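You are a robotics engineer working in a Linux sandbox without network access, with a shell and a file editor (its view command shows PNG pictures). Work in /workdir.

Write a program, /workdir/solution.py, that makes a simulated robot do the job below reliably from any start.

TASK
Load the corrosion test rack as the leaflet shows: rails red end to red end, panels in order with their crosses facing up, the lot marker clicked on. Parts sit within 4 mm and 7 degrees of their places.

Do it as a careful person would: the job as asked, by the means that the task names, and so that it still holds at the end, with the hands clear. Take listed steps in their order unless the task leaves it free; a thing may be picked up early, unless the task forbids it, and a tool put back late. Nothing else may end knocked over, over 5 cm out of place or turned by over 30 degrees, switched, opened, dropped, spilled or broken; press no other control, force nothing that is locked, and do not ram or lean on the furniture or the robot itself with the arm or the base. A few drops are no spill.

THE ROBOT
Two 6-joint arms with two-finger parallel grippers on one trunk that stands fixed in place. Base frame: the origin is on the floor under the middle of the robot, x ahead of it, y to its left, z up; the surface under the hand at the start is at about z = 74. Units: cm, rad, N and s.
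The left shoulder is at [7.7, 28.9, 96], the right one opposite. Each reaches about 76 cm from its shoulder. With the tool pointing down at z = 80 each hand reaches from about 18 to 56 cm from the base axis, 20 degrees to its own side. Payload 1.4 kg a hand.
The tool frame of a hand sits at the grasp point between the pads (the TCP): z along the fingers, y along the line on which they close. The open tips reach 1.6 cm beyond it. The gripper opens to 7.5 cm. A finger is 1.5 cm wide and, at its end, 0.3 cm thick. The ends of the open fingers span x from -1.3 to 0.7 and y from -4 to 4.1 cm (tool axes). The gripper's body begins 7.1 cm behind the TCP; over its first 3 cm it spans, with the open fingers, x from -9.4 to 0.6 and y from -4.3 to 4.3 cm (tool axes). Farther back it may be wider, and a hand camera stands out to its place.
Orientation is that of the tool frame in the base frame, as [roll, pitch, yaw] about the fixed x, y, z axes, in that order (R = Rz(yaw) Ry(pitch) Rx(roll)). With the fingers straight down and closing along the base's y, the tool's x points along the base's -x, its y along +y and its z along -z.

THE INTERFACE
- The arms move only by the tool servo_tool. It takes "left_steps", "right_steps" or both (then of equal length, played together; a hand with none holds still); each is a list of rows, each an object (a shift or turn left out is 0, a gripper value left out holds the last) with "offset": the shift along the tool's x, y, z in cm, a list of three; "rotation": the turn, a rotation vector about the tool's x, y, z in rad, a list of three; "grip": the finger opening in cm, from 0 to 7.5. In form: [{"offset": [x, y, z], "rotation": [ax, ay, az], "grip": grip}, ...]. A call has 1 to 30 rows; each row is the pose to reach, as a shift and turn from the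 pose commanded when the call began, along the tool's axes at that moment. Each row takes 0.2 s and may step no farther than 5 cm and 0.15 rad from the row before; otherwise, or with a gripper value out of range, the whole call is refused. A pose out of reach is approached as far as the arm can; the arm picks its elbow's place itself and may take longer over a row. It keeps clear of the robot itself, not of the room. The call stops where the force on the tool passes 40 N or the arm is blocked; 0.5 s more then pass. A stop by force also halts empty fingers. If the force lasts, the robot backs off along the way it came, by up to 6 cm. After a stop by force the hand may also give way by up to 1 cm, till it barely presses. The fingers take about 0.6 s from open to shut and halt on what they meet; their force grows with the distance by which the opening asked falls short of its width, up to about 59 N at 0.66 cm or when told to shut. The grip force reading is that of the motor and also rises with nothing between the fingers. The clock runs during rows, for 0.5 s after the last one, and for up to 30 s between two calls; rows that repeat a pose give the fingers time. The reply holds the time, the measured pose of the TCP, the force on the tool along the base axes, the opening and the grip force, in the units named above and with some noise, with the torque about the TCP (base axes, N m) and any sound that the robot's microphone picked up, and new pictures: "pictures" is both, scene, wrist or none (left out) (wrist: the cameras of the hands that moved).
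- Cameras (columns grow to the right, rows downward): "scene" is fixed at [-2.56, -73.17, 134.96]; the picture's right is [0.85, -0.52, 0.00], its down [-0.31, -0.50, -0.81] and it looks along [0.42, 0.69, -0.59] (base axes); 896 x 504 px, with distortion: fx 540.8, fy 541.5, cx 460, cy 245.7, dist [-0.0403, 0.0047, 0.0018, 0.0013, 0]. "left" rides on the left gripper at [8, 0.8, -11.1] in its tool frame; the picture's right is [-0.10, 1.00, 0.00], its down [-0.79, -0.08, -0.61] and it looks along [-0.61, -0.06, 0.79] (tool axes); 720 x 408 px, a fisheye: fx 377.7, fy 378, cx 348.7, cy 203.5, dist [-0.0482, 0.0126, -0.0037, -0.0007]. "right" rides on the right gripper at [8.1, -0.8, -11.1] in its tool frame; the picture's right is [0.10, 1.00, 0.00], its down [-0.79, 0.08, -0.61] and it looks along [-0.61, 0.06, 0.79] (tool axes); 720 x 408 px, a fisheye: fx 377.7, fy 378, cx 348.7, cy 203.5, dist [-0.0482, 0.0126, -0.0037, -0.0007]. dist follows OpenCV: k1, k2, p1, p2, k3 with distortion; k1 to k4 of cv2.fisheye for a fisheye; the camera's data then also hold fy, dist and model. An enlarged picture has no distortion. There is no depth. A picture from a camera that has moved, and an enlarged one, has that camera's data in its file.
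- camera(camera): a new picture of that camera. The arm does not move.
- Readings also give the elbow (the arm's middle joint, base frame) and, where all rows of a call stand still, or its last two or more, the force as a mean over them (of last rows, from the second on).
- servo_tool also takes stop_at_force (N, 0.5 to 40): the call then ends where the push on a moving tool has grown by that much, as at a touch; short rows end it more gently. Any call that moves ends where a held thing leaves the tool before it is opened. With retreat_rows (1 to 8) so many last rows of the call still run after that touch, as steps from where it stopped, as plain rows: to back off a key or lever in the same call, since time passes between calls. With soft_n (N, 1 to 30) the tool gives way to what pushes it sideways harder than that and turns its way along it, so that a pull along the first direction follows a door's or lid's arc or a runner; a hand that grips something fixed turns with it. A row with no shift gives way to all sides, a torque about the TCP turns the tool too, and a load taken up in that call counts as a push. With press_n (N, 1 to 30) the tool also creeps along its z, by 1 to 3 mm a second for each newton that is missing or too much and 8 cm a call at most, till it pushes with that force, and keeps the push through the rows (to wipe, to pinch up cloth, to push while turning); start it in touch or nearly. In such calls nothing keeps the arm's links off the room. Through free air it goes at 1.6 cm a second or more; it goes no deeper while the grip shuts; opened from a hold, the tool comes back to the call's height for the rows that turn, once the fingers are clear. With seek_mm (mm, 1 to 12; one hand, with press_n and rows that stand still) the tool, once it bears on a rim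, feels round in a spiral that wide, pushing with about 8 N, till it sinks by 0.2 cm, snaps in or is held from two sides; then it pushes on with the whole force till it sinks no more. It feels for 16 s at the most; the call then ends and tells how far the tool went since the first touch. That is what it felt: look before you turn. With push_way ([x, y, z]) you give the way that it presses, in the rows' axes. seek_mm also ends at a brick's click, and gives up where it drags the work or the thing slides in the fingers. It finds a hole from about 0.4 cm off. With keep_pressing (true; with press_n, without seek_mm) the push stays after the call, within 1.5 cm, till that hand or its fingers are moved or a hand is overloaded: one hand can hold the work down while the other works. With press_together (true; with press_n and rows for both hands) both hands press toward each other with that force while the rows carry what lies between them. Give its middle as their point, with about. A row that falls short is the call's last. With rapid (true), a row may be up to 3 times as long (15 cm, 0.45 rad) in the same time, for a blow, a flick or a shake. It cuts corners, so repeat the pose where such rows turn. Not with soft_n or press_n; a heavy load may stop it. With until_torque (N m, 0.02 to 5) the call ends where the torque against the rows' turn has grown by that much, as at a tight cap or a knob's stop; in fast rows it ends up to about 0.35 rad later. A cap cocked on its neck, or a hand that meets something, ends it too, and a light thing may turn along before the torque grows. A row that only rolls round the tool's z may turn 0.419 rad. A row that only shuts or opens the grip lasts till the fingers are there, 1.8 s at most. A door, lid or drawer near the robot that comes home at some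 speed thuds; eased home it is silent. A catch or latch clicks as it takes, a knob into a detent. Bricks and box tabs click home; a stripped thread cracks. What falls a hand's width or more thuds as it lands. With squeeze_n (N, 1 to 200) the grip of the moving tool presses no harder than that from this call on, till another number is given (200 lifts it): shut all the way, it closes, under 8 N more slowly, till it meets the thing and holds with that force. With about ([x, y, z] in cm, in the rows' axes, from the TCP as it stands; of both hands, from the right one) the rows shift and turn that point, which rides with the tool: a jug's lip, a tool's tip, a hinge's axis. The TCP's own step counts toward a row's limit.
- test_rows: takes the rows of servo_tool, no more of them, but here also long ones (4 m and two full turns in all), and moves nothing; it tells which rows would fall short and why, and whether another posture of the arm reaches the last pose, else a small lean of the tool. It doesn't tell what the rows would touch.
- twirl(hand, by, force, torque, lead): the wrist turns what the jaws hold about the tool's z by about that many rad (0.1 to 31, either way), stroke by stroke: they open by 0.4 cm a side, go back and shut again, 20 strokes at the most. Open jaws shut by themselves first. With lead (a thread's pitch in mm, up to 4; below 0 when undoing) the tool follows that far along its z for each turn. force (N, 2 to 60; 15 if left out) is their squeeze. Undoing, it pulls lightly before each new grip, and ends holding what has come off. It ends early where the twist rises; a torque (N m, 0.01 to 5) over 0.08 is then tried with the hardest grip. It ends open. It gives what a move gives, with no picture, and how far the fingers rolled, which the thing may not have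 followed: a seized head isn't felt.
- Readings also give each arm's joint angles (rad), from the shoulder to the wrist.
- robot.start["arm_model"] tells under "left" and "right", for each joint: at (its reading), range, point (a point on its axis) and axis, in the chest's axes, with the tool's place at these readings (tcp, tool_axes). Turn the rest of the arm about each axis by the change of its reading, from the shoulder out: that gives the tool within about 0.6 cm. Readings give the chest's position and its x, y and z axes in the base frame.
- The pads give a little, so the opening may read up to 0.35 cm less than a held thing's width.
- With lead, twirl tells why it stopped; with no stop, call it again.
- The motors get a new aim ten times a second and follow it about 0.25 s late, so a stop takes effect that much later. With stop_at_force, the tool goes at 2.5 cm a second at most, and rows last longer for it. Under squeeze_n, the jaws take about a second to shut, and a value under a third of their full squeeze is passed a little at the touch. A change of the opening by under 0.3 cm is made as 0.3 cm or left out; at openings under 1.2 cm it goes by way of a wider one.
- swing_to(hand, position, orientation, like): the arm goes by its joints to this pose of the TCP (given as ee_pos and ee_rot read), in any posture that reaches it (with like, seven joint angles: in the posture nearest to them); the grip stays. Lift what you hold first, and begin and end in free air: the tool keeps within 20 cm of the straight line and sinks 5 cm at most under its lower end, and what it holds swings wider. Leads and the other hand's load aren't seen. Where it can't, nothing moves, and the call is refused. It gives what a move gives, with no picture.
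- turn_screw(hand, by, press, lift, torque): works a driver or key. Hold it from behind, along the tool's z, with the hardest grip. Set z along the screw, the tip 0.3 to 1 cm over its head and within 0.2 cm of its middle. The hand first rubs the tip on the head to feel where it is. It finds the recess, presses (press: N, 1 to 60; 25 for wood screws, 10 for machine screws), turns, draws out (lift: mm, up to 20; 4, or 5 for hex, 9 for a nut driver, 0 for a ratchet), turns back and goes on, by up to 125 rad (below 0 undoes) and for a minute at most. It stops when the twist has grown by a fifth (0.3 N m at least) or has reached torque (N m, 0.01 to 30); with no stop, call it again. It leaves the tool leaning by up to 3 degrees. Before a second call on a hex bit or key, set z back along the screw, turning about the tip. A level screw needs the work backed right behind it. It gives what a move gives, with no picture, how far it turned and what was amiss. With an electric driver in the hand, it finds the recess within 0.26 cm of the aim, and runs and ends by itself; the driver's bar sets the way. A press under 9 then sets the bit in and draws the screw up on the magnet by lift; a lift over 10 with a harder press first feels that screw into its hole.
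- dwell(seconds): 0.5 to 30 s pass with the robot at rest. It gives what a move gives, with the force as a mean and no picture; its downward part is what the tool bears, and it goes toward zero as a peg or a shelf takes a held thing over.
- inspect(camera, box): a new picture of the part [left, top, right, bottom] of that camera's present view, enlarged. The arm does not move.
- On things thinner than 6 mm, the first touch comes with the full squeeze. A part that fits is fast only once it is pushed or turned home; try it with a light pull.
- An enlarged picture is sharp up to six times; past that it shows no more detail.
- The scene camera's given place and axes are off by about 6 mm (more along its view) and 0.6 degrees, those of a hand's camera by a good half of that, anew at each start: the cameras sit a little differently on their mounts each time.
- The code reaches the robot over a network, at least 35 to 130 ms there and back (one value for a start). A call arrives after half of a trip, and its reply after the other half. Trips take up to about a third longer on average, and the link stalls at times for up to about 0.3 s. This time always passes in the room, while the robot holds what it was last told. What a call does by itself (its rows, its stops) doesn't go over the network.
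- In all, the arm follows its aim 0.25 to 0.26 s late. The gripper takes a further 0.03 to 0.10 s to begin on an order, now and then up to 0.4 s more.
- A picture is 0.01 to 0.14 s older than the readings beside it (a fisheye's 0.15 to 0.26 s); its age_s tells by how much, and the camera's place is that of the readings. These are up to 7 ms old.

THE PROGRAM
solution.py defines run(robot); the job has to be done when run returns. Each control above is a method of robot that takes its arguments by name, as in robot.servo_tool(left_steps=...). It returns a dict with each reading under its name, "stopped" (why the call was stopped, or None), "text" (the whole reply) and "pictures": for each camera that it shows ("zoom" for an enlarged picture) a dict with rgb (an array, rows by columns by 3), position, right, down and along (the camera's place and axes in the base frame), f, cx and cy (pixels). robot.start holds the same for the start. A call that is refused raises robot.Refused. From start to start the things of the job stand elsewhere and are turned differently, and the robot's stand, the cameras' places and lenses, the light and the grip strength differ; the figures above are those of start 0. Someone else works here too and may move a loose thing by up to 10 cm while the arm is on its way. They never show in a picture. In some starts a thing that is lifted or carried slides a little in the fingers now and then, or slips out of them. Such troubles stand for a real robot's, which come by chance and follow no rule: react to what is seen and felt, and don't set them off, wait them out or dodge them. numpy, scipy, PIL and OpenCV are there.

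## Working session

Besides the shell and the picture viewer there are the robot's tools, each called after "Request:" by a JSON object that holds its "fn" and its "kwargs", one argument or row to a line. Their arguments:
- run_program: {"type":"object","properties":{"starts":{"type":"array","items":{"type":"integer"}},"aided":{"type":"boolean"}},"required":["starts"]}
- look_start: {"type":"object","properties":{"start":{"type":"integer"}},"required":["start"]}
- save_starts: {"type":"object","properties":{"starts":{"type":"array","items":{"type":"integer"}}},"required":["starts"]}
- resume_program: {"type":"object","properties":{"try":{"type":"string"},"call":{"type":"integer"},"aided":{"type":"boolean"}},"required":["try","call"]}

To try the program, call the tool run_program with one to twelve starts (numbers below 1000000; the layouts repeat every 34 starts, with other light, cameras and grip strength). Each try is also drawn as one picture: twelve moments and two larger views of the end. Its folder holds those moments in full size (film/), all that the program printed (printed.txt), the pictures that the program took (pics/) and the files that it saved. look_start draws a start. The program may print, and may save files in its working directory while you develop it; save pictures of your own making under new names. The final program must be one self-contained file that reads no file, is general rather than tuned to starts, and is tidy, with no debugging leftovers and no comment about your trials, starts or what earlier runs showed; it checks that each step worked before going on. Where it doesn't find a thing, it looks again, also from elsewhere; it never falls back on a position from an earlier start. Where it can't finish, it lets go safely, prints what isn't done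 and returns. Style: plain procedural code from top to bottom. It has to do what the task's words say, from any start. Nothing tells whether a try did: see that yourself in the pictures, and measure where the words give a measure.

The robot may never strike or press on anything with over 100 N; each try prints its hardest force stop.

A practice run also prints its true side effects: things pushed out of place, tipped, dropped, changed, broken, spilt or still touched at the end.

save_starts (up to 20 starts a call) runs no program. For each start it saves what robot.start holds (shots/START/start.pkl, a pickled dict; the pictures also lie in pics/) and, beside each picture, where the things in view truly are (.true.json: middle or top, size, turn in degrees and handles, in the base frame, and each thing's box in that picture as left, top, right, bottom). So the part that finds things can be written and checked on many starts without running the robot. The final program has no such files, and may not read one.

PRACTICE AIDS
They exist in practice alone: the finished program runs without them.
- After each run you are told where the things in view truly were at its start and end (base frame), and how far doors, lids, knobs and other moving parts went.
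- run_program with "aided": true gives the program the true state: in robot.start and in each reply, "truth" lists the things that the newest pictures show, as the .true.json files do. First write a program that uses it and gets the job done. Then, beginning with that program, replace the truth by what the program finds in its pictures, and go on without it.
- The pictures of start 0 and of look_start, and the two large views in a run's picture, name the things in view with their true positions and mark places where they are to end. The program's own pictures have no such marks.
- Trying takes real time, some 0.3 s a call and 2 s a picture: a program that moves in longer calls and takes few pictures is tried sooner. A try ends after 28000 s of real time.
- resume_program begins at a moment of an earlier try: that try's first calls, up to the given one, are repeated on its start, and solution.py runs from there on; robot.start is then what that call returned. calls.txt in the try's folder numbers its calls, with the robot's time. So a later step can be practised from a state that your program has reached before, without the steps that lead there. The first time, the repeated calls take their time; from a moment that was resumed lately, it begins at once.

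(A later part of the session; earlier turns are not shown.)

View /workdir/my/m.png

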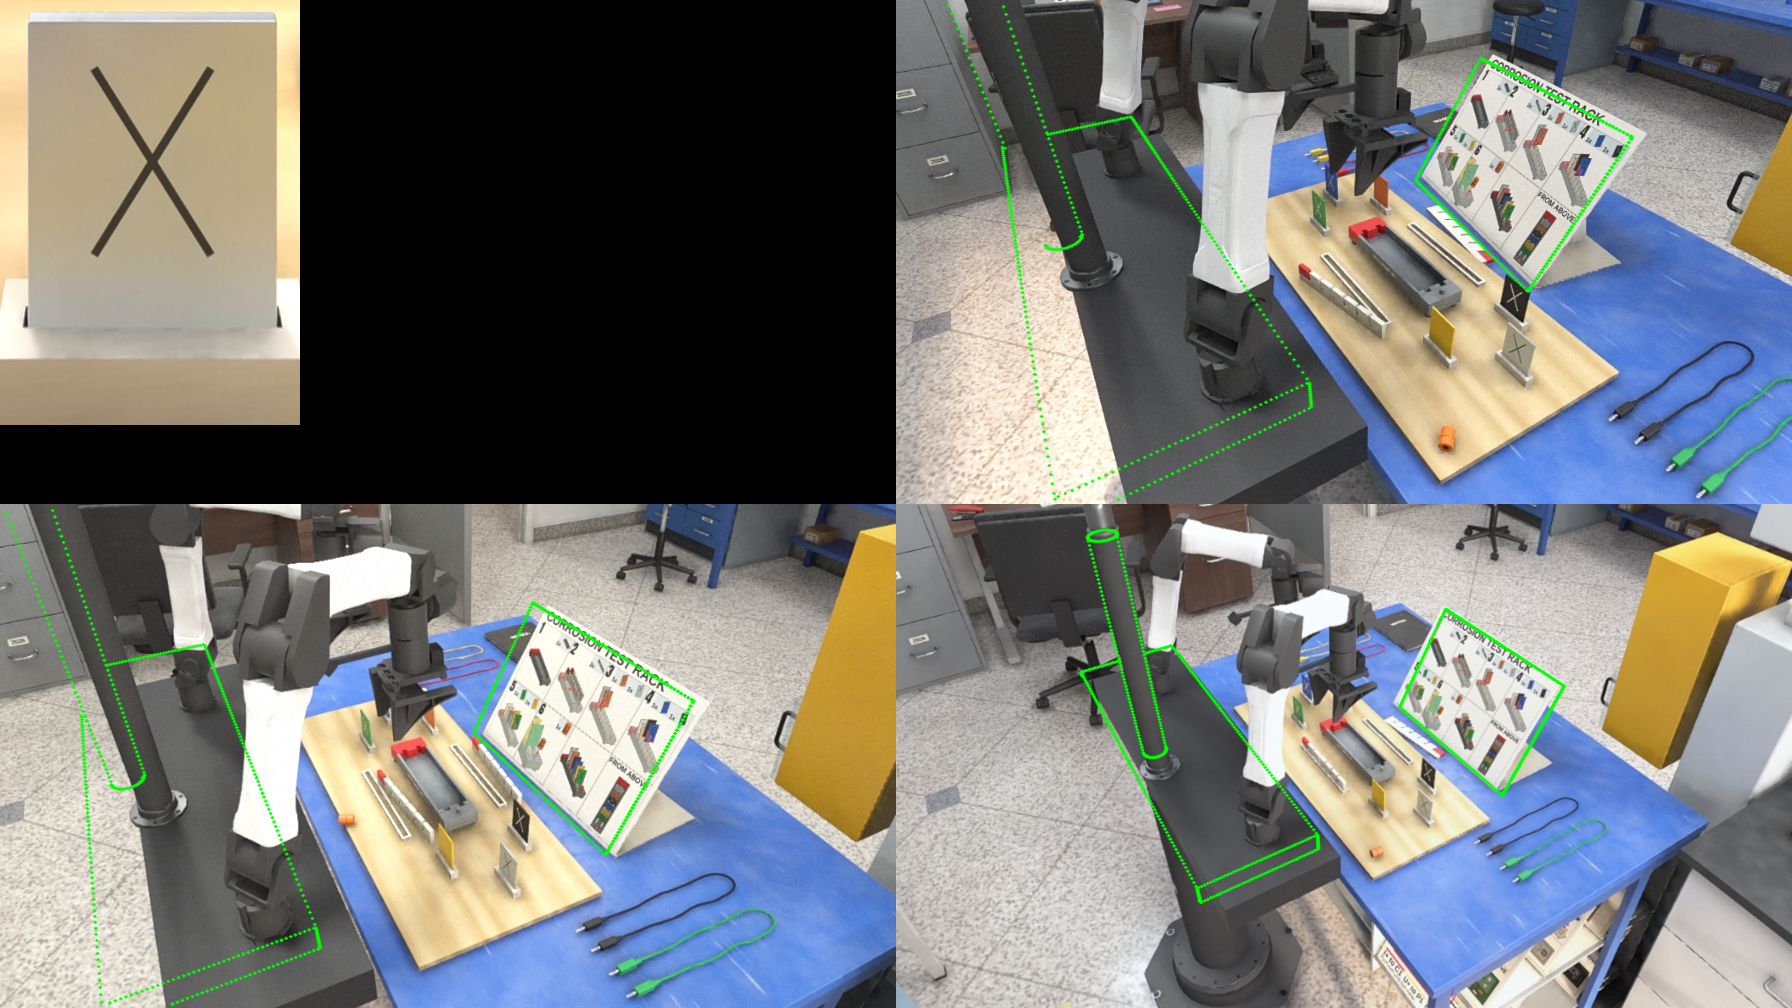

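```bash
cd /workdir; ls; ls dev runs; cat dev/kin.py; cat dev/geom.py
```

```text
dev
lay.py
layouts.txt
my
pics
runs
shots
solution.py
start0
dev:
bundle.py
cal1.py
cal2.py
cal3.py
cal4.py
cal5.py
cal6.py
cal7.py
e1.py
e2.py
e3.py
eng0.py
explib.py
explib2.py
geom.py
kin.py
mont.py
t1.py

runs:
003_start26
004_start26
005_start29
006_start10
006_start14
006_start25
006_start32
SIDE={'left':1.0,'right':-1.0}
QLO=np.array([-2.583,-1.535,0.035,-1.535,0.035,-2.059]);QHI=np.array([3.019,2.059,3.054,1.535,3.106,2.059])
AX,AY,SZ,SR,L1,L2,BEND,L3,L4,OFF=6.0,30.0,96.0,2.0,26.4,25.22,0.2404,7.39,16.65,4.4
def fk(h,q):
    q=np.asarray(q,float);s=SIDE[h]
    az=-s*q[...,0]
    z0=np.zeros_like(az)
    er=np.stack([np.cos(az),np.sin(az),z0],-1);et=np.stack([-np.sin(az),np.cos(az),z0],-1);ez=np.array([0,0,1.])
    def d(a): return np.sin(a)[...,None]*er+np.cos(a)[...,None]*ez
    sh=np.array([AX,s*AY,SZ])+SR*er
    el=sh+L1*d(q[...,1])
    wr=el+L2*d(q[...,1]+q[...,2]-BEND)
    a=q[...,1]+q[...,2]+q[...,3]
    u,n=d(a),d(a+np.pi/2)
    W=wr+L3*u
    b=(s*(q[...,4]-np.pi/2))[...,None]
    z=np.cos(b)*u+np.sin(b)*et
    y0=np.cos(b)*et-np.sin(b)*u
    c=(-s*q[...,5])[...,None]
    x=np.cos(c)*n+np.sin(c)*y0
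    y=np.cross(z,x)
    M=np.zeros(az.shape+(4,4));M[...,3,3]=1
    M[...,:3,0],M[...,:3,1],M[...,:3,2],M[...,:3,3]=x,y,z,W+L4*z+OFF*x
    return M,(sh,el,wr,W)
def ik(h,M):
    s=SIDE[h]
    x,z=M[...,:3,0],M[...,:3,2]
    W=M[...,:3,3]-L4*z-OFF*x-np.array([AX,s*AY,SZ])
    az=np.arctan2(W[...,1],W[...,0]);z0=np.zeros_like(az)
    er=np.stack([np.cos(az),np.sin(az),z0],-1);et=np.stack([-np.sin(az),np.cos(az),z0],-1)
    b=np.arcsin(np.clip((z*et).sum(-1),-1,1))
    a=np.arctan2((z*er).sum(-1),z[...,2])%(2*np.pi)
    r=np.hypot(W[...,0],W[...,1])-SR-L3*np.sin(a);v=W[...,2]-L3*np.cos(a)
    D=np.hypot(r,v)
    e=np.arccos(np.clip((D*D-L1*L1-L2*L2)/(2*L1*L2),-1,1))
    q2=np.arctan2(r,v)-np.arctan2(L2*np.sin(e),L1+L2*np.cos(e))
    q3=e+BEND
    u=np.sin(a)[...,None]*er+np.cos(a)[...,None]*np.array([0,0,1.])
    n=np.cos(a)[...,None]*er-np.sin(a)[...,None]*np.array([0,0,1.])
    y0=np.cos(b)[...,None]*et-np.sin(b)[...,None]*u
    c=np.arctan2((x*y0).sum(-1),(x*n).sum(-1))
    q=np.stack([-s*az,q2,q3,a-q2-q3,np.pi/2+s*b,-s*c],-1)
    room=np.minimum(np.minimum(q-QLO,QHI-q).min(-1),(L1+L2-D)*0.1)
    return q,room
def joints(r,h): return np.delete(np.array(r[h+'_joint angles']),2)
WOOD,BLUE,GREY,RED,WHITE,ORANGE,DARK,YELLOW,GREEN=range(9)
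G=dict(zf=0.6,zp=0.9,zt=3.3,zn=3.25,zw=3.3,xe=10.1,xn=9.2,xw=9.25,yi=1.0,yo=2.0,ch=0.15,cz=0.3,yw=2.9,px=11.3,pr=0.38,pc=0.1,pz=4.4,fx=11,fy=2.3,fr=0.7,W=3.3,L=12.5,
 s0=-7.0,sp=2.8,sw=0.2,sd=1.3,cw=0.15,cd=0.25,rz=1.2,hx=0.6,hy=3.0,hz=1.4,hi=0.2,hj=2.6,rx=0.85,ry=10.5,rh=0.8,ri=.45,rj=10.1,bz=1.2,mr=0.9,mc=0.06,mg=1.1,mh=0.4)
def base_spec(g):
    S=[(boxv(-g['L'],g['L'],-g['W'],g['W'],g['zf'],g['zp']),GREY)]
    for s,c in((-1,RED),(1,GREY)):
        S.append((boxv(s*g['xe'],s*g['L'],-g['W'],g['W'],g['zp'],g['zt']),c))
        zc=g['zn']-g['cz']
        prof=[[(t*g['yi'],z) for t in(-1,1) for z in(g['zp'],zc)]+[(t*(g['yi']-g['ch']),g['zn']) for t in(-1,1)]]
        prof+=[[(t*g['W'],g['zp']),(t*g['W'],g['zn']),(t*(g['yo']+g['ch']),g['zn']),(t*g['yo'],zc),(t*g['yo'],g['zp'])] for t in(-1,1)]
        S+=[([(s*x,y,z) for x in(g['xn'],g['xe']) for y,z in p],c) for p in prof]
        S.append((boxv(-g['xw'],g['xw'],s*g['yw'],s*g['W'],g['zp'],g['zw']),GREY))
        S+=[(cylv(s*g['fx'],t*g['fy'],[(g['fr'],0),(g['fr'],g['zf'])],16),GREY) for t in(-1,1)]
    S.append((cylv(g['px'],0,[(g['pr'],g['zt']),(g['pr'],g['pz']-g['pc']),(g['pr']-g['pc'],g['pz'])],16),GREY))
    return S
def rail_spec(g):
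    tn=g['tn'];zb=g['sd']
    def wall(k,s):
        x=lambda z:g['s0']+k*g['sp']-(z-3)*tn
        return [(x(zb)+s*g['sw'],zb),(x(3-g['cd'])+s*g['sw'],3-g['cd']),(x(3)+s*(g['sw']+g['cw']),3)]
    S=[(boxv(-10,10,-.4,.4,0,zb),WHITE)]
    for k in range(7):
        p=([(-10,zb),(-10,3)] if k==0 else wall(k-1,1))+([(10,zb),(10,3)] if k==6 else wall(k,-1))
        S.append(([(x,y,z) for x,z in p for y in(-.4,.4)],RED if k==0 else WHITE))
    return S
def frame_spec(x,y,a,b,i,j,h):
    return [(boxv(x+s*i,x+s*a,y-b,y+b,0,h),WHITE) for s in(-1,1)]+[(boxv(x-i,x+i,y+s*j,y+s*b,0,h),WHITE) for s in(-1,1)]
HOLD=dict(zinc=(3,-27),copper=(10,19),black=(10,-19),blue=(3,27),yellow=(-4,-19),green=(-4,19))
def board_spec(g):
    S=[(boxv(-16,16,-35,35,-g['bz'],0),WOOD)]
    for x,y in HOLD.values():S+=frame_spec(x,y,g['hx'],g['hy'],g['hi'],g['hj'],g['hz'])
    for x in(-7.5,11.5):S+=frame_spec(x,0,g['rx'],g['ry'],g['ri'],g['rj'],g['rh'])
    return S
def panel_spec(g): return [(boxv(-.15,.15,-2.5,2.5,0,7.5),GREY)]
def marker_spec(g):
    r,c=g['mr'],g['mc']
    return [(cylv(0,0,[(r-c,-1.3),(r,-1.3+c),(r,1.3-c),(r-c,1.3)],24),ORANGE)]
G.update(zf=0.8,zp=1.2,xe=10.07,zn=3.3,zt=3.3,zw=3.3)
G.update(ft=1.6,fx0=0.55,fx1=0.6,fx2=0.6,fw0=0.28,fw1=0.85,fw2=2.5,fz1=-1.2,fz2=-5.5,fi0=0.0,fi1=0.0,fi2=0.0,fo0=0.55,fo1=0.6,fo2=0.6,fb0=-0.9,fb1=-3.3,fb2=-7.5)
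def finger_spec(g,op):
    S=[]
    for s in(-1,1):
        def sec(k,z): return [(x,s*(op/2+y),z) for x,y in((g['fx%d'%k],g['fi%d'%k]),(g['fo%d'%k],g['fw%d'%k]),(g['fb%d'%k],g['fi%d'%k]),(g['fb%d'%k],g['fw%d'%k]))]
        S.append((sec(0,g['ft'])+sec(1,g['fz1']),DARK));S.append((sec(1,g['fz1'])+sec(2,g['fz2']),DARK))
    return S
def palm_spec(op):
    return [(boxv(-9.4,0.9,s*(op/2-.1),s*(op/2+2.7),-7.2,-5.4),DARK) for s in(-1,1)]+[(boxv(-9.4,0.6,-5,5,-10,-6.7),DARK)]
G.update(ft=1.462,fx0=0.538,fx1=0.7,fx2=0.6,fw0=0.290,fw1=0.744,fw2=2.502,fz1=-1.243,fi1=0.063,fi0=0,fi2=0.450,fo1=0.584,fo2=0.609,fb0=-0.671,fb1=-2.927,fb2=-7.240)
G.update(tn=0.364,zf=0.954,zp=1.545,zt=3.400,zn=3.39,zw=3.394,xe=10.071,xn=9.196,xw=9.175,yi=1.063,yo=1.937,ch=0.15,cz=0.16,yw=2.778,px=11.398,pr=0.397,pc=.1,pz=4.4,fx=11.3,fy=2.3,fr=0.8,W=3.276,L=12.470,s0=-7.371,sp=2.894,sw=0.197,sd=1.348,cw=0.15,cd=0.16,hx=0.703,hy=3.102,hz=1.420,hi=0.178,hj=2.558,rx=0.881,ry=10.482,rh=0.724,ri=0.469,rj=10.068)
G.update(zf=0.951,zp=1.547,zt=3.398,zn=3.428,zw=3.391,xe=10.067,xn=9.186,xw=9.173,yi=1.063,yo=1.937,ch=0.136,cz=0.160,yw=2.778,px=11.397,pr=0.400,pc=0.100,pz=4.422,fx=11.426,fy=2.420,fr=0.767,W=3.275,L=12.467,s0=-7.364,sp=2.895,sw=0.199,sd=1.338,cw=0.001,cd=0.160,rz=1.200,hx=0.704,hy=3.103,hz=1.418,hi=0.178,hj=2.558,rx=0.882,ry=10.480,rh=0.722,ri=0.469,rj=10.068,bz=1.200,mr=0.900,mc=0.060,mg=1.100,mh=0.400,ft=1.462,fx0=0.538,fx1=0.700,fx2=0.600,fw0=0.290,fw1=0.744,fw2=2.502,fz1=-1.243,fz2=-5.500,fi0=0.000,fi1=0.063,fi2=0.450,fo0=0.550,fo1=0.584,fo2=0.609,fb0=-0.671,fb1=-2.927,fb2=-7.240,tn=0.343)
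```

```bash
cd /workdir; cat dev/eng0.py; cat dev/explib.py dev/explib2.py
```

```text
import numpy as np, cv2, pickle, glob, json, sys
from scipy.spatial import ConvexHull
from scipy.spatial.transform import Rotation as Rot
np.set_printoptions(precision=3,suppress=True,linewidth=170)
def T(R=np.eye(3),p=(0,0,0)):
    M=np.eye(4);M[:3,:3]=R;M[:3,3]=p;return M
def inv(M): return T(M[:3,:3].T,-M[:3,:3].T@M[:3,3])
def rv(v): return Rot.from_rotvec(v).as_matrix()
def logR(R): return Rot.from_matrix(R).as_rotvec()
def pose(r,h): return T(Rot.from_euler('xyz',r[h+'_ee_rot']).as_matrix(),r[h+'_ee_pos'])
def ap(M,X): return np.asarray(X,float)@M[:3,:3].T+M[:3,3]
def unit(v): return v/np.maximum(np.linalg.norm(v,axis=-1,keepdims=True),1e-9)
def solid(V,col):
    V=np.array(V,float);H=ConvexHull(V)
    E=np.unique(np.round(H.equations,5),axis=0)
    keep=[i for i in range(len(E)) if not any(np.abs(E[i]-E[j]).max()<1e-3 for j in range(i))]
    E=E[keep]
    on=np.abs(V@E[:,:3].T+E[:,3])<2e-3
    ed=[(i,j) for i in H.vertices for j in H.vertices if i<j and (on[i]&on[j]).sum()>=2]
    c=V.mean(0)
    return dict(V=V,A=E[:,:3],b=-E[:,3],edges=ed,col=col,c=c,r=np.linalg.norm(V-c,axis=1).max())
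def boxv(x0,x1,y0,y1,z0,z1): return [(x,y,z) for x in(x0,x1) for y in(y0,y1) for z in(z0,z1)]
def cylv(x,y,rings,n=20): return [(x+r*np.cos(a),y+r*np.sin(a),z) for r,z in rings for a in np.arange(n)*2*np.pi/n]
def mk(spec,step=0.25):
    S=[solid(V,c) for V,c in spec];I=[];off=0
    for s in S:
        for i,j in s['edges']:
            L=np.linalg.norm(s['V'][i]-s['V'][j]);n=max(1,int(L/(step*max(1,(L/5)**.5))))
            I+=[(off+i,off+j,(k+.5)/n) for k in range(n)]
        off+=len(s['V'])
    I=np.array(I);m=dict(solids=S,i=I[:,0].astype(int),j=I[:,1].astype(int),t=I[:,2:3])
    V=np.vstack([s['V'] for s in S]);m['P']=V[m['i']]*(1-m['t'])+V[m['j']]*m['t'];m['D']=unit(V[m['j']]-V[m['i']]);m['V']=V
    return m
def cast(o,d,things):
    n=len(d);best=np.full(n,1e9);nor=np.zeros((n,3));col=np.full(n,-1);who=np.full(n,-1)
    for k,th in enumerate(things):
        M=th['T'];oo=(o-M[:3,3])@M[:3,:3];dd=d@M[:3,:3]
        for s in th['m']['solids']:
            v=s['c']-oo;al=dd@v
            idx=np.nonzero((v@v-al*al<s['r']**2)&(al>-s['r']))[0]
            if not len(idx):continue
            den=dd[idx]@s['A'].T;t=(s['b']-s['A']@oo)/np.where(np.abs(den)<1e-9,1e-9,den)
            tin=np.where(den<0,t,-1e9);f=tin.argmax(1);tin=tin.max(1);tout=np.where(den>=0,t,1e9).min(1)
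            hit=(tin<tout)&(tin>0)&(tin<best[idx]);idx=idx[hit]
            best[idx]=tin[hit];nor[idx]=s['A'][f[hit]]@M[:3,:3].T;col[idx]=s['col'];who[idx]=k
    return best,nor,col,who
def campose(p):
    U,_,Vt=np.linalg.svd(np.array([p['right'],p['down'],p['along']]).T);return T(U@Vt,p['position'])
def view(p):
    rgb=p['rgb'] if p['rgb'].ndim==3 else cv2.imdecode(p['rgb'],1)
    v={k:p.get(k) for k in('f','cx','cy','dist','model')};v['fy']=p.get('fy',p['f'])
    v.update(rgb=rgb,T=campose(p),T0=campose(p),img=cv2.GaussianBlur(rgb.astype(np.float32),(0,0),0.7));return v
def proj(v,X):
    c=(X-v['T'][:3,3])@v['T'][:3,:3];k=v['dist']
    if v['model']=='fisheye':
        r=np.maximum(np.hypot(c[...,0],c[...,1]),1e-9);t=np.arctan2(r,c[...,2]);t2=t*t
        s=t*(1+t2*(k[0]+t2*(k[1]+t2*(k[2]+t2*k[3]))))/r;x,y=c[...,0]*s,c[...,1]*s;bad=t>1.2
    else:
        z=np.maximum(c[...,2],1e-3);x,y=c[...,0]/z,c[...,1]/z;r2=x*x+y*y;bad=r2>(1.6 if v['model'] else 30)
        if v['model']:
            s=1+r2*(k[0]+r2*(k[1]+r2*k[4]));x,y=x*s+2*k[2]*x*y+k[3]*(r2+2*x*x),y*s+k[2]*(r2+2*y*y)+2*k[3]*x*y
    u=np.stack([v['f']*x+v['cx'],v['fy']*y+v['cy']],-1)-(0 if v['model'] else 0.5)
    u[bad]=-1e4;return u
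def edges(v,movers,things,gap=1.5):
    o=v['T'][:3,3];H,W=v['rgb'].shape[:2]
    X=np.vstack([ap(t['T'],t['m']['P']) for t in movers]);D=np.vstack([t['m']['D']@t['T'][:3,:3].T for t in movers])
    own=np.concatenate([np.full(len(t['m']['P']),k) for k,t in enumerate(movers)]);idx=np.concatenate([np.arange(len(t['m']['P'])) for t in movers])
    u=proj(v,X);d=unit(X-o);side=np.cross(d,D)
    ok=(u[:,0]>3)&(u[:,0]<W-4)&(u[:,1]>3)&(u[:,1]<H-4)&(np.linalg.norm(side,axis=1)>0.15)
    X,D,own,idx,d,side=X[ok],D[ok],own[ok],idx[ok],d[ok],unit(side[ok]);dist=np.linalg.norm(X-o,axis=1)
    ok=cast(o,d,things)[0]>dist-0.03
    X,D,own,idx,d,side,dist=X[ok],D[ok],own[ok],idx[ok],d[ok],side[ok],dist[ok]
    a=cast(o,unit(d+side*gap/v['f']),things);b=cast(o,unit(d-side*gap/v['f']),things)
    ok=(a[2]!=b[2])|((a[1]*b[1]).sum(1)<0.85)|(np.abs(a[0]-b[0])>0.5+dist*15/v['f'])
    ok&=np.minimum(a[0],b[0])>dist-0.1-dist*8/v['f']
    X,D,own,idx,side=X[ok],D[ok],own[ok],idx[ok],side[ok]
    u=proj(v,X);tg=unit(proj(v,X+0.01*D)-u);n=np.stack([-tg[:,1],tg[:,0]],1)
    n*=np.sign(((proj(v,X+0.01*side)-u)*n).sum(1))[:,None]
    return dict(X=X,n=n,own=own,idx=idx,ca=a[2][ok],cb=b[2][ok])
def peaks(v,u,n,R):
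    s=np.arange(-R-2,R+3,dtype=np.float32);tg=np.stack([-n[:,1],n[:,0]],1);pr=0
    for k in(-2,-1,0,1,2):
        m=((u+k*tg)[:,None]+s[None,:,None]*n[:,None]).astype(np.float32)
        pr=pr+cv2.remap(v['img'],m[...,0],m[...,1],cv2.INTER_LINEAR,borderMode=cv2.BORDER_REPLICATE)/5
    g=np.linalg.norm(pr[:,2:]-pr[:,:-2],axis=2);c=g[:,1:-1]/(pr[:,2:-2].mean(2)+40)
    l,m,r=g[:,:-2],g[:,1:-1],g[:,2:]
    pk=(m>l)&(m>=r)
    return s[2:-2]+np.where(pk,0.5*(l-r)/np.minimum(l-2*m+r,-1e-6),0),np.where(pk,c*c/(c*c+0.06**2),0)
def draw(v,movers,things,col=(0,255,0)):
    im=v['rgb'][:,:,::-1].copy();e=edges(v,movers,things)
    for u in proj(v,e['X']): cv2.circle(im,(int(u[0]*16+.5),int(u[1]*16+.5)),16,col,-1,cv2.LINE_AA,4)
    return im
def truthT(c,yaw,dz): return T(rv([0,0,np.radians(yaw)]),[c[0],c[1],c[2]-dz])
def resp(v,sg):
    if ('r',sg) in v:return v[('r',sg)]
    L=np.log(cv2.GaussianBlur(v['img'],(0,0),max(.5,sg/4))+40);gx=cv2.Sobel(L,5,1,0)/8;gy=cv2.Sobel(L,5,0,1)/8
    xx,xy,yy=(gx*gx).sum(2),(gx*gy).sum(2),(gy*gy).sum(2);out=[]
    for a in np.arange(12)*np.pi/12:
        c,s=np.cos(a),np.sin(a)
        r=np.maximum(np.sqrt(np.abs(c*c*xx+2*c*s*xy+s*s*yy))-2.5*np.sqrt(np.abs(s*s*xx-2*c*s*xy+c*c*yy)),0)
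        out.append(cv2.GaussianBlur((r*r/(r*r+0.02**2)).astype(np.float32),(0,0),sg))
    v[('r',sg)]=np.array(out);return v[('r',sg)]
def jac(v,X,c):
    u=proj(v,X);G=np.stack([(proj(v,X+1e-3*e)-u)/1e-3 for e in np.eye(3)],-1)
    return u,np.concatenate([G,np.cross((X-c)[:,None],G)],-1)
def cem(v,movers,things,c,sig,scales=(16,8,5,3,2)):
    rng=np.random.default_rng(0);e=edges(v,movers,things);k=rng.permutation(len(e['X']))[:500]
    u,J=jac(v,e['X'][k],c);n=e['n'][k];b=np.round(np.arctan2(n[:,1],n[:,0])/np.pi*12).astype(int)%12
    H,W=v['rgb'].shape[:2];Z=rng.normal(size=(6000,6))*sig
    for sg in scales:
        U=np.round(u+np.einsum('nij,kj->kni',J,Z)).astype(int)
        sc=resp(v,sg)[b,U[...,1].clip(0,H-1),U[...,0].clip(0,W-1)].mean(1)
        top=Z[np.argsort(-sc)[:40]];Jn=np.einsum('ni,nij->nj',n,J)
        C=np.linalg.inv(Jn.T@Jn/len(Jn)/(0.35*sg)**2+np.diag(4/np.array(sig)**2))
        Z=np.vstack([top,top[rng.integers(0,40,3000)]+rng.multivariate_normal(np.zeros(6),C,3000)])
    return delta(top[0],c)
def delta(x,c):
    R=rv(x[3:]);return T(R,c-R@c+x[:3])
def refine(v,movers,things,c,sig,sgs=(5,3,2,1.5,1)):
    x=np.zeros(6);e=edges(v,movers,things)
    for sg in sgs:
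        X=ap(delta(x,c),e['X']);u,J=jac(v,X,c);Jn=np.einsum('ni,nij->nj',e['n'],J)
        s,w=peaks(v,u,e['n'],int(3*sg+1));dx=np.zeros(6)
        for it in range(4):
            p=w*np.exp(-.5*((s-(Jn@dx)[:,None])/sg)**2);W=p.sum(1);r=(p*s).sum(1)/(W+1e-9);W=W/(W+.2)
            P=np.diag(1/np.array(sig)**2)*20
            dx=np.linalg.solve(Jn.T@(Jn*W[:,None])+P,Jn.T@(W*r)-P@x)
        x+=dx
    return delta(x,c),p.max(1).mean()
import numpy as np, cv2, pickle
from scipy.spatial.transform import Rotation as Rot
LOG=[]
def T(R=np.eye(3),p=(0,0,0)):
    M=np.eye(4);M[:3,:3]=R;M[:3,3]=p;return M
def inv(M): return T(M[:3,:3].T,-M[:3,:3].T@M[:3,3])
def rv(v): return Rot.from_rotvec(v).as_matrix()
def logR(R): return Rot.from_matrix(R).as_rotvec()
def pose(r,h): return T(Rot.from_euler('xyz',r[h+'_ee_rot']).as_matrix(),r[h+'_ee_pos'])
def down(yaw=0,pitch=0,side=0):
    d=np.radians
    return rv([0,0,d(yaw)])@np.diag([-1.,1,-1])@rv([0,d(pitch),0])@rv([d(side),0,0])
S={}
def rec(tag,r):
    q={k:v for k,v in r.items() if k!='pictures'}
    q['pictures']={c:dict(p,rgb=cv2.imencode('.png',p['rgb'])[1]) for c,p in r.get('pictures',{}).items()}
    LOG.append((tag,q))
    if 'left_ee_pos' in r or 'right_ee_pos' in r: S.setdefault('last',{}).update(r)
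    return r
def init(robot):
    S['robot']=robot; rec('start',robot.start)
    S['cmd']={h:pose(robot.start,h) for h in('left','right')}
def go(h,G,grip=None,step=3.0,hold=1,tag='go',**kw):
    D=inv(S['cmd'][h])@G
    w=logR(D[:3,:3]);p=D[:3,3]
    n=int(max(1,np.ceil(np.linalg.norm(p)/step),np.ceil(np.linalg.norm(w)/0.13)))
    rows=[dict(offset=list(p*(i+1)/n),rotation=list(w*(i+1)/n)) for i in range(n)]
    rows+= [dict(rows[-1]) for _ in range(hold)]
    if grip is not None:
        for r in rows:r['grip']=grip
    r=S['robot'].servo_tool(**{h+'_steps':rows},**kw)
    S['cmd'][h]=G.copy()
    r['cmd']=G.copy(); r['hand']=h
    E=inv(G)@pose(r,h)
    print(tag,h,'err',np.round(pose(r,h)[:3,3]-G[:3,3],2),np.round(np.degrees(logR(E[:3,:3])),1),'F',r[h+'_wrist_force'],'q',r[h+'_joint angles'],r['stopped'])
    return rec(tag,r)
def pic(c,tag='pic'): return rec(tag,S['robot'].camera(camera=c))
def zoom(c,box,tag='zoom'): return rec(tag,S['robot'].inspect(camera=c,box=[int(b) for b in box]))
def save(): pickle.dump(LOG,open('log.pkl','wb'))
def cur(h): return pose(S['last'],h)
def rows_for(h,path,grip=None,hold=1):
    C=inv(cur(h));rows=[]
    for G in path:
        D=C@G;rows.append(dict(offset=D[:3,3].tolist(),rotation=logR(D[:3,:3]).tolist()))
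    rows+=[dict(rows[-1]) for _ in range(hold)]
    if grip is not None:
        for r in rows:r['grip']=grip
    return rows
def jmove(h,G,grip=None,hold=1,tag='jmove',**kw):
    q1,room=ik(h,G)
    assert room>0,(tag,q1,room)
    while True:
        q0,_=ik(h,cur(h))
        n=1
        while True:
            P=fk(h,np.linspace(q0,q1,n+1))[0]
            dp=np.linalg.norm(np.diff(P[:,:3,3],axis=0),axis=1).max()
            dr=max(np.linalg.norm(logR(a[:3,:3].T@b[:3,:3])) for a,b in zip(P,P[1:]))
            if dp<3.5 and dr<0.125:break
            n+=1
        r=S['robot'].servo_tool(**{h+'_steps':rows_for(h,P[1:21],grip,hold)},**kw);r['hand']=h;r['goal']=G
        rec(tag,r)
        if n<=20 or r['stopped']:break
    E=inv(G)@cur(h)
    if r['stopped'] or np.linalg.norm(E[:3,3])>0.5: print(tag,h,np.round(E[:3,3],2),r['stopped'],r['text'][:200])
    return r
def lmove(h,G,grip=None,hold=1,step=2.0,tag='lmove',**kw):
    A=cur(h);D=inv(A)@G;w=logR(D[:3,:3]);p=D[:3,3]
    n=int(max(1,np.ceil(np.linalg.norm(p)/step),np.ceil(np.linalg.norm(w)/0.12)))
    r=S['robot'].servo_tool(**{h+'_steps':rows_for(h,[A@T(rv(w*(i+1)/n),p*(i+1)/n) for i in range(n)],grip,hold)},**kw);r['hand']=h;r['goal']=G
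    return rec(tag,r)
def campose(p): return T(np.array([p['right'],p['down'],p['along']]).T,p['position'])
def mount(h):
    st=S['robot'].start
    return inv(pose(st,h))@campose(st['pictures'][h])
def lookat(h,eye,target,zmin=84):
    eye=np.array(eye,float);a=np.array(target,float)-eye;a/=np.linalg.norm(a);best=None
    Mi=inv(mount(h))
    for pit in (0,10,20,28):
      for roll in range(0,360,10):
        x=np.cross(a,[0.3,0.1,1]);x/=np.linalg.norm(x)
        R=np.array([x,np.cross(a,x),a]).T@rv([0,0,np.radians(roll)])@rv([-np.radians(pit),0,0])
        G=T(R,eye)@Mi;q,room=ik(h,G)
        pts=np.array([[0,4.3,1.6],[0,-4.3,1.6],[-9.4,4.3,-7],[-9.4,-4.3,-7],[9,0,-12],[-9,0,-18]])@G[:3,:3].T+G[:3,3]
        sc=min(room,0.3)-0.002*pit-0.02*abs(q[5])
        if room>0.03 and pts[:,2].min()>zmin and (best is None or sc>best[0]):best=(sc,G)
    return None if best is None else best[1]
def proj(p,X):
    c=(np.asarray(X,float)-p['position'])@np.array([p['right'],p['down'],p['along']]).T
    x,y=c[...,0]/c[...,2],c[...,1]/c[...,2]
    if p.get('model')=='fisheye':
        r=np.hypot(c[...,0],c[...,1]);t=np.arctan2(r,c[...,2]);k=p['dist']
        s=t*(1+k[0]*t**2+k[1]*t**4+k[2]*t**6+k[3]*t**8)/np.maximum(r,1e-9);x,y=c[...,0]*s,c[...,1]*s
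    return np.stack([p['f']*x+p['cx'],p.get('fy',p['f'])*y+p['cy']],-1)
def zoomat(c,X,half,tag):
    p=pic(c,tag+'_full')['pictures'][c]
    for i,x in enumerate(np.atleast_2d(X)):
        u=proj(p,x);H,W=p['rgb'].shape[:2]
        b=[max(0,u[0]-half),max(0,u[1]-half),min(W,u[0]+half),min(H,u[1]+half)]
        if b[2]-b[0]>20 and b[3]-b[1]>20:
            z=zoom(c,b,tag)['pictures']['zoom'];cv2.imwrite(f'z_{tag}_{i}.png',z['rgb'][:,:,::-1])
```

```bash
cd /workdir; cat dev/cal4.py dev/cal6.py; cat dev/mont.py; ls shots/0 shots/0/pics pics | head -40; cat shots/0/pics/*scene*.true.json | head -80
```

```text
exec(open('dev/eng0.py').read());exec(open('dev/geom.py').read());exec(open('dev/bundle.py').read());exec(open('dev/kin.py').read())
from mont import mont
MC={}
def md(spec,g):
    k=(spec,tuple(g.values()))
    if k not in MC:MC[k]=mk(spec(g))
    return MC[k]
def world(g,bx,by,rails=True):
    L=[(board_spec,T(np.eye(3),[bx,by,75.2])),(base_spec,truthT([bx+2,by,75.2],-90,0)),(rail_spec,truthT([bx-7.5,by,75.2],-90,0))]
    if rails:L.append((rail_spec,truthT([bx+11.5,by,75.2],90,0)))
    L+=[(panel_spec,T(np.eye(3),[bx+x,by+y,75.2])) for x,y in HOLD.values()]
    return [dict(m=md(s,g),T=M,spec=s) for s,M in L]
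def hand(op):
    if op not in MC:MC[op]=(mk(finger_spec(G,op)),mk(palm_spec(op)))
    return MC[op]
def truemount(st,h):
    v=view(st['pictures'][h]);v['T']=inv(pose(st,h))@v['T'];F=[dict(m=hand(7.5)[0],T=np.eye(4))];c=v['T'][:3,3];sig=[.25,.25,.25,.003,.003,.003]
    v['T']=inv(cem(v,F,F,c,sig,(8,5,3,2)))@v['T'];v['T']=inv(refine(v,F,F,c,sig,(2,1.5,1))[0])@v['T'];return v['T']
if __name__=='__main__':
  OUT=[]
  for run,s,b,rails in(('006_start14',14,(44.5,-14),1),('006_start25',25,(44.5,-14),1),('004_start26',26,(34.5,-9),1),('005_start29',29,(39.5,-9),0)):
    st=pickle.load(open(f'shots/{s}/start.pkl','rb'));M0=inv(pose(st,'right'))@campose(st['pictures']['right']);M1=truemount(st,'right')
    W=world(G,*b,rails);k=0
    for f in sorted(glob.glob(f'runs/{run}/pics/*.png'))[3:]:
        if 'right' in f:
            v=view(load(f));tool=v['T']@inv(M0);v['T']=tool@M1
            op=([7.5,4,1.5,0]+[3]*99)[k] if run<'007' and run>'006' else 1.5 if (s==26 and k==1) else 7.5;k+=1
            Hd=[dict(m=m,T=tool) for m in hand(op)];c=tool[:3,3]-10*tool[:3,2]
            best=None
            for rep in range(2):
                sig=np.array([.6,.6,.6,.04,.04,.04])/(1+2*rep)
                D=inv(cem(v,W,W+Hd,c,sig,(12,8,5,3,2)[rep*2:]));v['T']=D@v['T'];Hd=[dict(t,T=D@t['T']) for t in Hd]
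            D,sc=refine(v,W,W+Hd,c,sig,(3,2,1.5,1));v['T']=inv(D)@v['T']
            tt=v['T']@inv(M1)
            print(s,f[-13:],round(sc,2),tt[:3,3]-tool[:3,3],np.degrees(logR(tt[:3,:3]@tool[:3,:3].T)).round(1),ik('right',tool)[0].round(2),np.degrees(ik('right',tt)[0]-ik('right',tool)[0]).round(1))
            OUT.append(dict(s=s,b=b,rails=rails,fs=[f],T=v['T'],T0=v['T0'],sc=sc,op=op,tool=tool,M1=M1))
        elif 'zoom' in f and OUT and OUT[-1]['s']==s and np.abs(campose(load(f))-OUT[-1]['T0']).max()<.05 and load(f)['f']>500:OUT[-1]['fs'].append(f)
  pickle.dump(OUT,open('my/fix.pkl','wb'))
__name__='x'
exec(open('dev/cal4.py').read())
OUT=pickle.load(open('my/fix.pkl','rb'))
def jacq(h,q):
    M=fk(h,q)[0];J=[]
    for e in np.eye(6):
        N=fk(h,q+1e-5*e)[0];J.append(np.r_[N[:3,3]-M[:3,3],logR(N[:3,:3]@M[:3,:3].T)]/1e-5)
    return np.array(J).T
for s in(14,25,26):
    O=[o for o in OUT if o['s']==s][3:19]
    for mode in('q','q+g','q+tool','q+g+tool','q+g+toolp','q+g+tool+w'):
        A=[];Y=[]
        for o in O:
            M=o['tool'];tt=o['T']@inv(o['M1']);q=ik('right',M)[0];J=jacq('right',q)
            y=np.r_[tt[:3,3]-M[:3,3],logR(tt[:3,:3]@M[:3,:3].T)]
            F=[J*0.03]
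            if 'g' in mode:
                def U(q):
                    M,(sh,el,wr,W)=fk('right',q);return .5*el[2]+wr[2]+.7*(W+8*M[:3,2])[2]
                tau=np.array([(U(q+1e-5*e)-U(q))/1e-5 for e in np.eye(6)])
                F.append((J*tau/np.array([1,60,40,8,6,1]))[:,1:5]*0.02)
            if 'tool' in mode:F.append(np.vstack([np.zeros((3,3)),M[:3,:3]])*0.03);F.append(np.vstack([M[:3,:3],np.zeros((3,3))])*(0.5 if 'toolp' in mode else .05))
            if 'w' in mode:F.append(np.eye(6)[:,:3]*.5)
            A.append(np.hstack(F));Y.append(y)
        w=np.tile([10,10,10,250,250,250],len(O));A=np.vstack(A)*w[:,None];Y=np.concatenate(Y)*w
        x=np.linalg.solve(A.T@A+np.eye(A.shape[1]),A.T@Y);r=((Y-A@x)/w).reshape(-1,6)
        print(s,mode.ljust(11),r[:,:3].std(0),np.degrees(r[:,3:].std(0)).round(2),x.round(1))
import sys,cv2,numpy as np
def mont(ims,cols,out,w=None):
    if w: ims=[cv2.resize(i,(w,int(i.shape[0]*w/i.shape[1])),interpolation=cv2.INTER_AREA) for i in ims]
    H=max(i.shape[0] for i in ims);W=max(i.shape[1] for i in ims)
    rows=-(-len(ims)//cols)
    M=np.zeros((rows*H,cols*W,3),np.uint8)
    for k,i in enumerate(ims):
        y,x=k//cols*H,k%cols*W
        M[y:y+i.shape[0],x:x+i.shape[1]]=i
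    cv2.imwrite(out,M)
if __name__=='__main__':
    cols=int(sys.argv[1]);w=int(sys.argv[2])
    ims=[]
    for f in sys.argv[3:]:
        i=cv2.imread(f);cv2.putText(i,f.split('/')[-1][:14],(5,20),0,.6,(0,0,255),2);ims.append(i)
    mont(ims,cols,'/workdir/my/m.png',w or None)
pics:

shots/0:
pics
start.pkl

shots/0/pics:
000_left.json
000_left.png
000_left.true.json
000_right.json
000_right.png
000_right.true.json
000_scene.json
000_scene.png
000_scene.true.json
{"time_s": 0.0, "things": [{"name": "panel rack base", "centre": [41.8, -13.0, 77.4], "size": [25.0, 6.6, 4.4], "yaw": -90.0, "tilt": 0, "foot_top_z": [75.2, 79.6], "box": [452, 216, 566, 318]}, {"name": "slotted rail", "centre": [28.3, -15.3, 76.7], "size": [20.0, 0.8, 3.0], "yaw": -78.0, "tilt": 0, "foot_top_z": [75.2, 78.2], "box": [402, 263, 490, 339]}, {"name": "slotted rail", "centre": [58.6, -8.6, 74.4], "size": [20.0, 0.8, 3.0], "yaw": 82.0, "tilt": 90, "foot_top_z": [74.0, 74.8], "box": [530, 205, 599, 265]}, {"name": "zinc plated test panel", "centre": [42.6, -40.0, 78.9], "size": [0.3, 5.0, 7.5], "yaw": 180.0, "tilt": 0, "foot_top_z": [75.2, 82.7], "box": [606, 322, 640, 378]}, {"name": "copper plated test panel", "centre": [50.0, 5.9, 78.9], "size": [0.3, 5.0, 7.5], "yaw": 0.0, "tilt": 0, "foot_top_z": [75.2, 82.7], "box": [478, 175, 493, 209]}, {"name": "black oxide test panel", "centre": [49.7, -32.1, 78.9], "size": [0.3, 5.0, 7.5], "yaw": 180.0, "tilt": 0, "foot_top_z": [75.2, 82.7], "box": [604, 274, 635, 323]}, {"name": "blue painted test panel", "centre": [43.0, 14.0, 78.9], "size": [0.3, 5.0, 7.5], "yaw": 180.0, "tilt": 0, "foot_top_z": [75.2, 82.7], "box": [428, 164, 442, 200]}, {"name": "yellow painted test panel", "centre": [35.7, -32.0, 78.9], "size": [0.3, 5.0, 7.5], "yaw": 0.0, "tilt":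 0, "foot_top_z": [75.2, 82.7], "box": [533, 306, 560, 359]}, {"name": "green painted test panel", "centre": [36.0, 6.0, 78.9], "size": [0.3, 5.0, 7.5], "yaw": 180.0, "tilt": 0, "foot_top_z": [75.2, 82.7], "box": [415, 190, 431, 229]}, {"name": "lot marker", "centre": [27.3, -44.2, 76.1], "size": [1.8, 1.8, 2.6], "yaw": -47.0, "tilt": 90, "foot_top_z": [75.0, 77.1], "box": [542, 426, 559, 452]}, {"name": "corrosion test kit board", "centre": [39.8, -13.0, 75.3], "size": [70.0, 32.0, 2.6], "yaw": -90.0, "tilt": 0, "foot_top_z": [74.0, 76.6], "box": [370, 173, 723, 485]}, {"name": "red banana plug", "centre": [50.2, 24.5, 74.6], "size": [1.2, 1.2, 4.6], "yaw": -90.0, "tilt": 90, "foot_top_z": [74.0, 75.2], "box": [440, 168, 455, 177]}, {"name": "red banana plug", "centre": [50.2, 28.5, 74.6], "size": [1.2, 1.2, 4.6], "yaw": -90.0, "tilt": 90, "foot_top_z": [74.0, 75.2]}, {"name": "yellow banana plug", "centre": [50.2, 33.0, 74.6], "size": [1.2, 1.2, 4.6], "yaw": -90.0, "tilt": 90, "foot_top_z": [74.0, 75.2], "box": [416, 155, 433, 162]}, {"name": "yellow banana plug", "centre": [50.2, 37.0, 74.6], "size": [1.2, 1.2, 4.6], "yaw": -90.0, "tilt": 90, "foot_top_z": [74.0, 75.2], "box": [409, 148, 429, 156]}, {"name": "leaflet", "centre": [72.1, -8.9, 87.3], "size": [42.0, 19.3, 26.5], "yaw": -99.0, "tilt": 0, "foot_top_z": [74.0, 100.5], "box": [526, 54, 752, 290]}]}
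```

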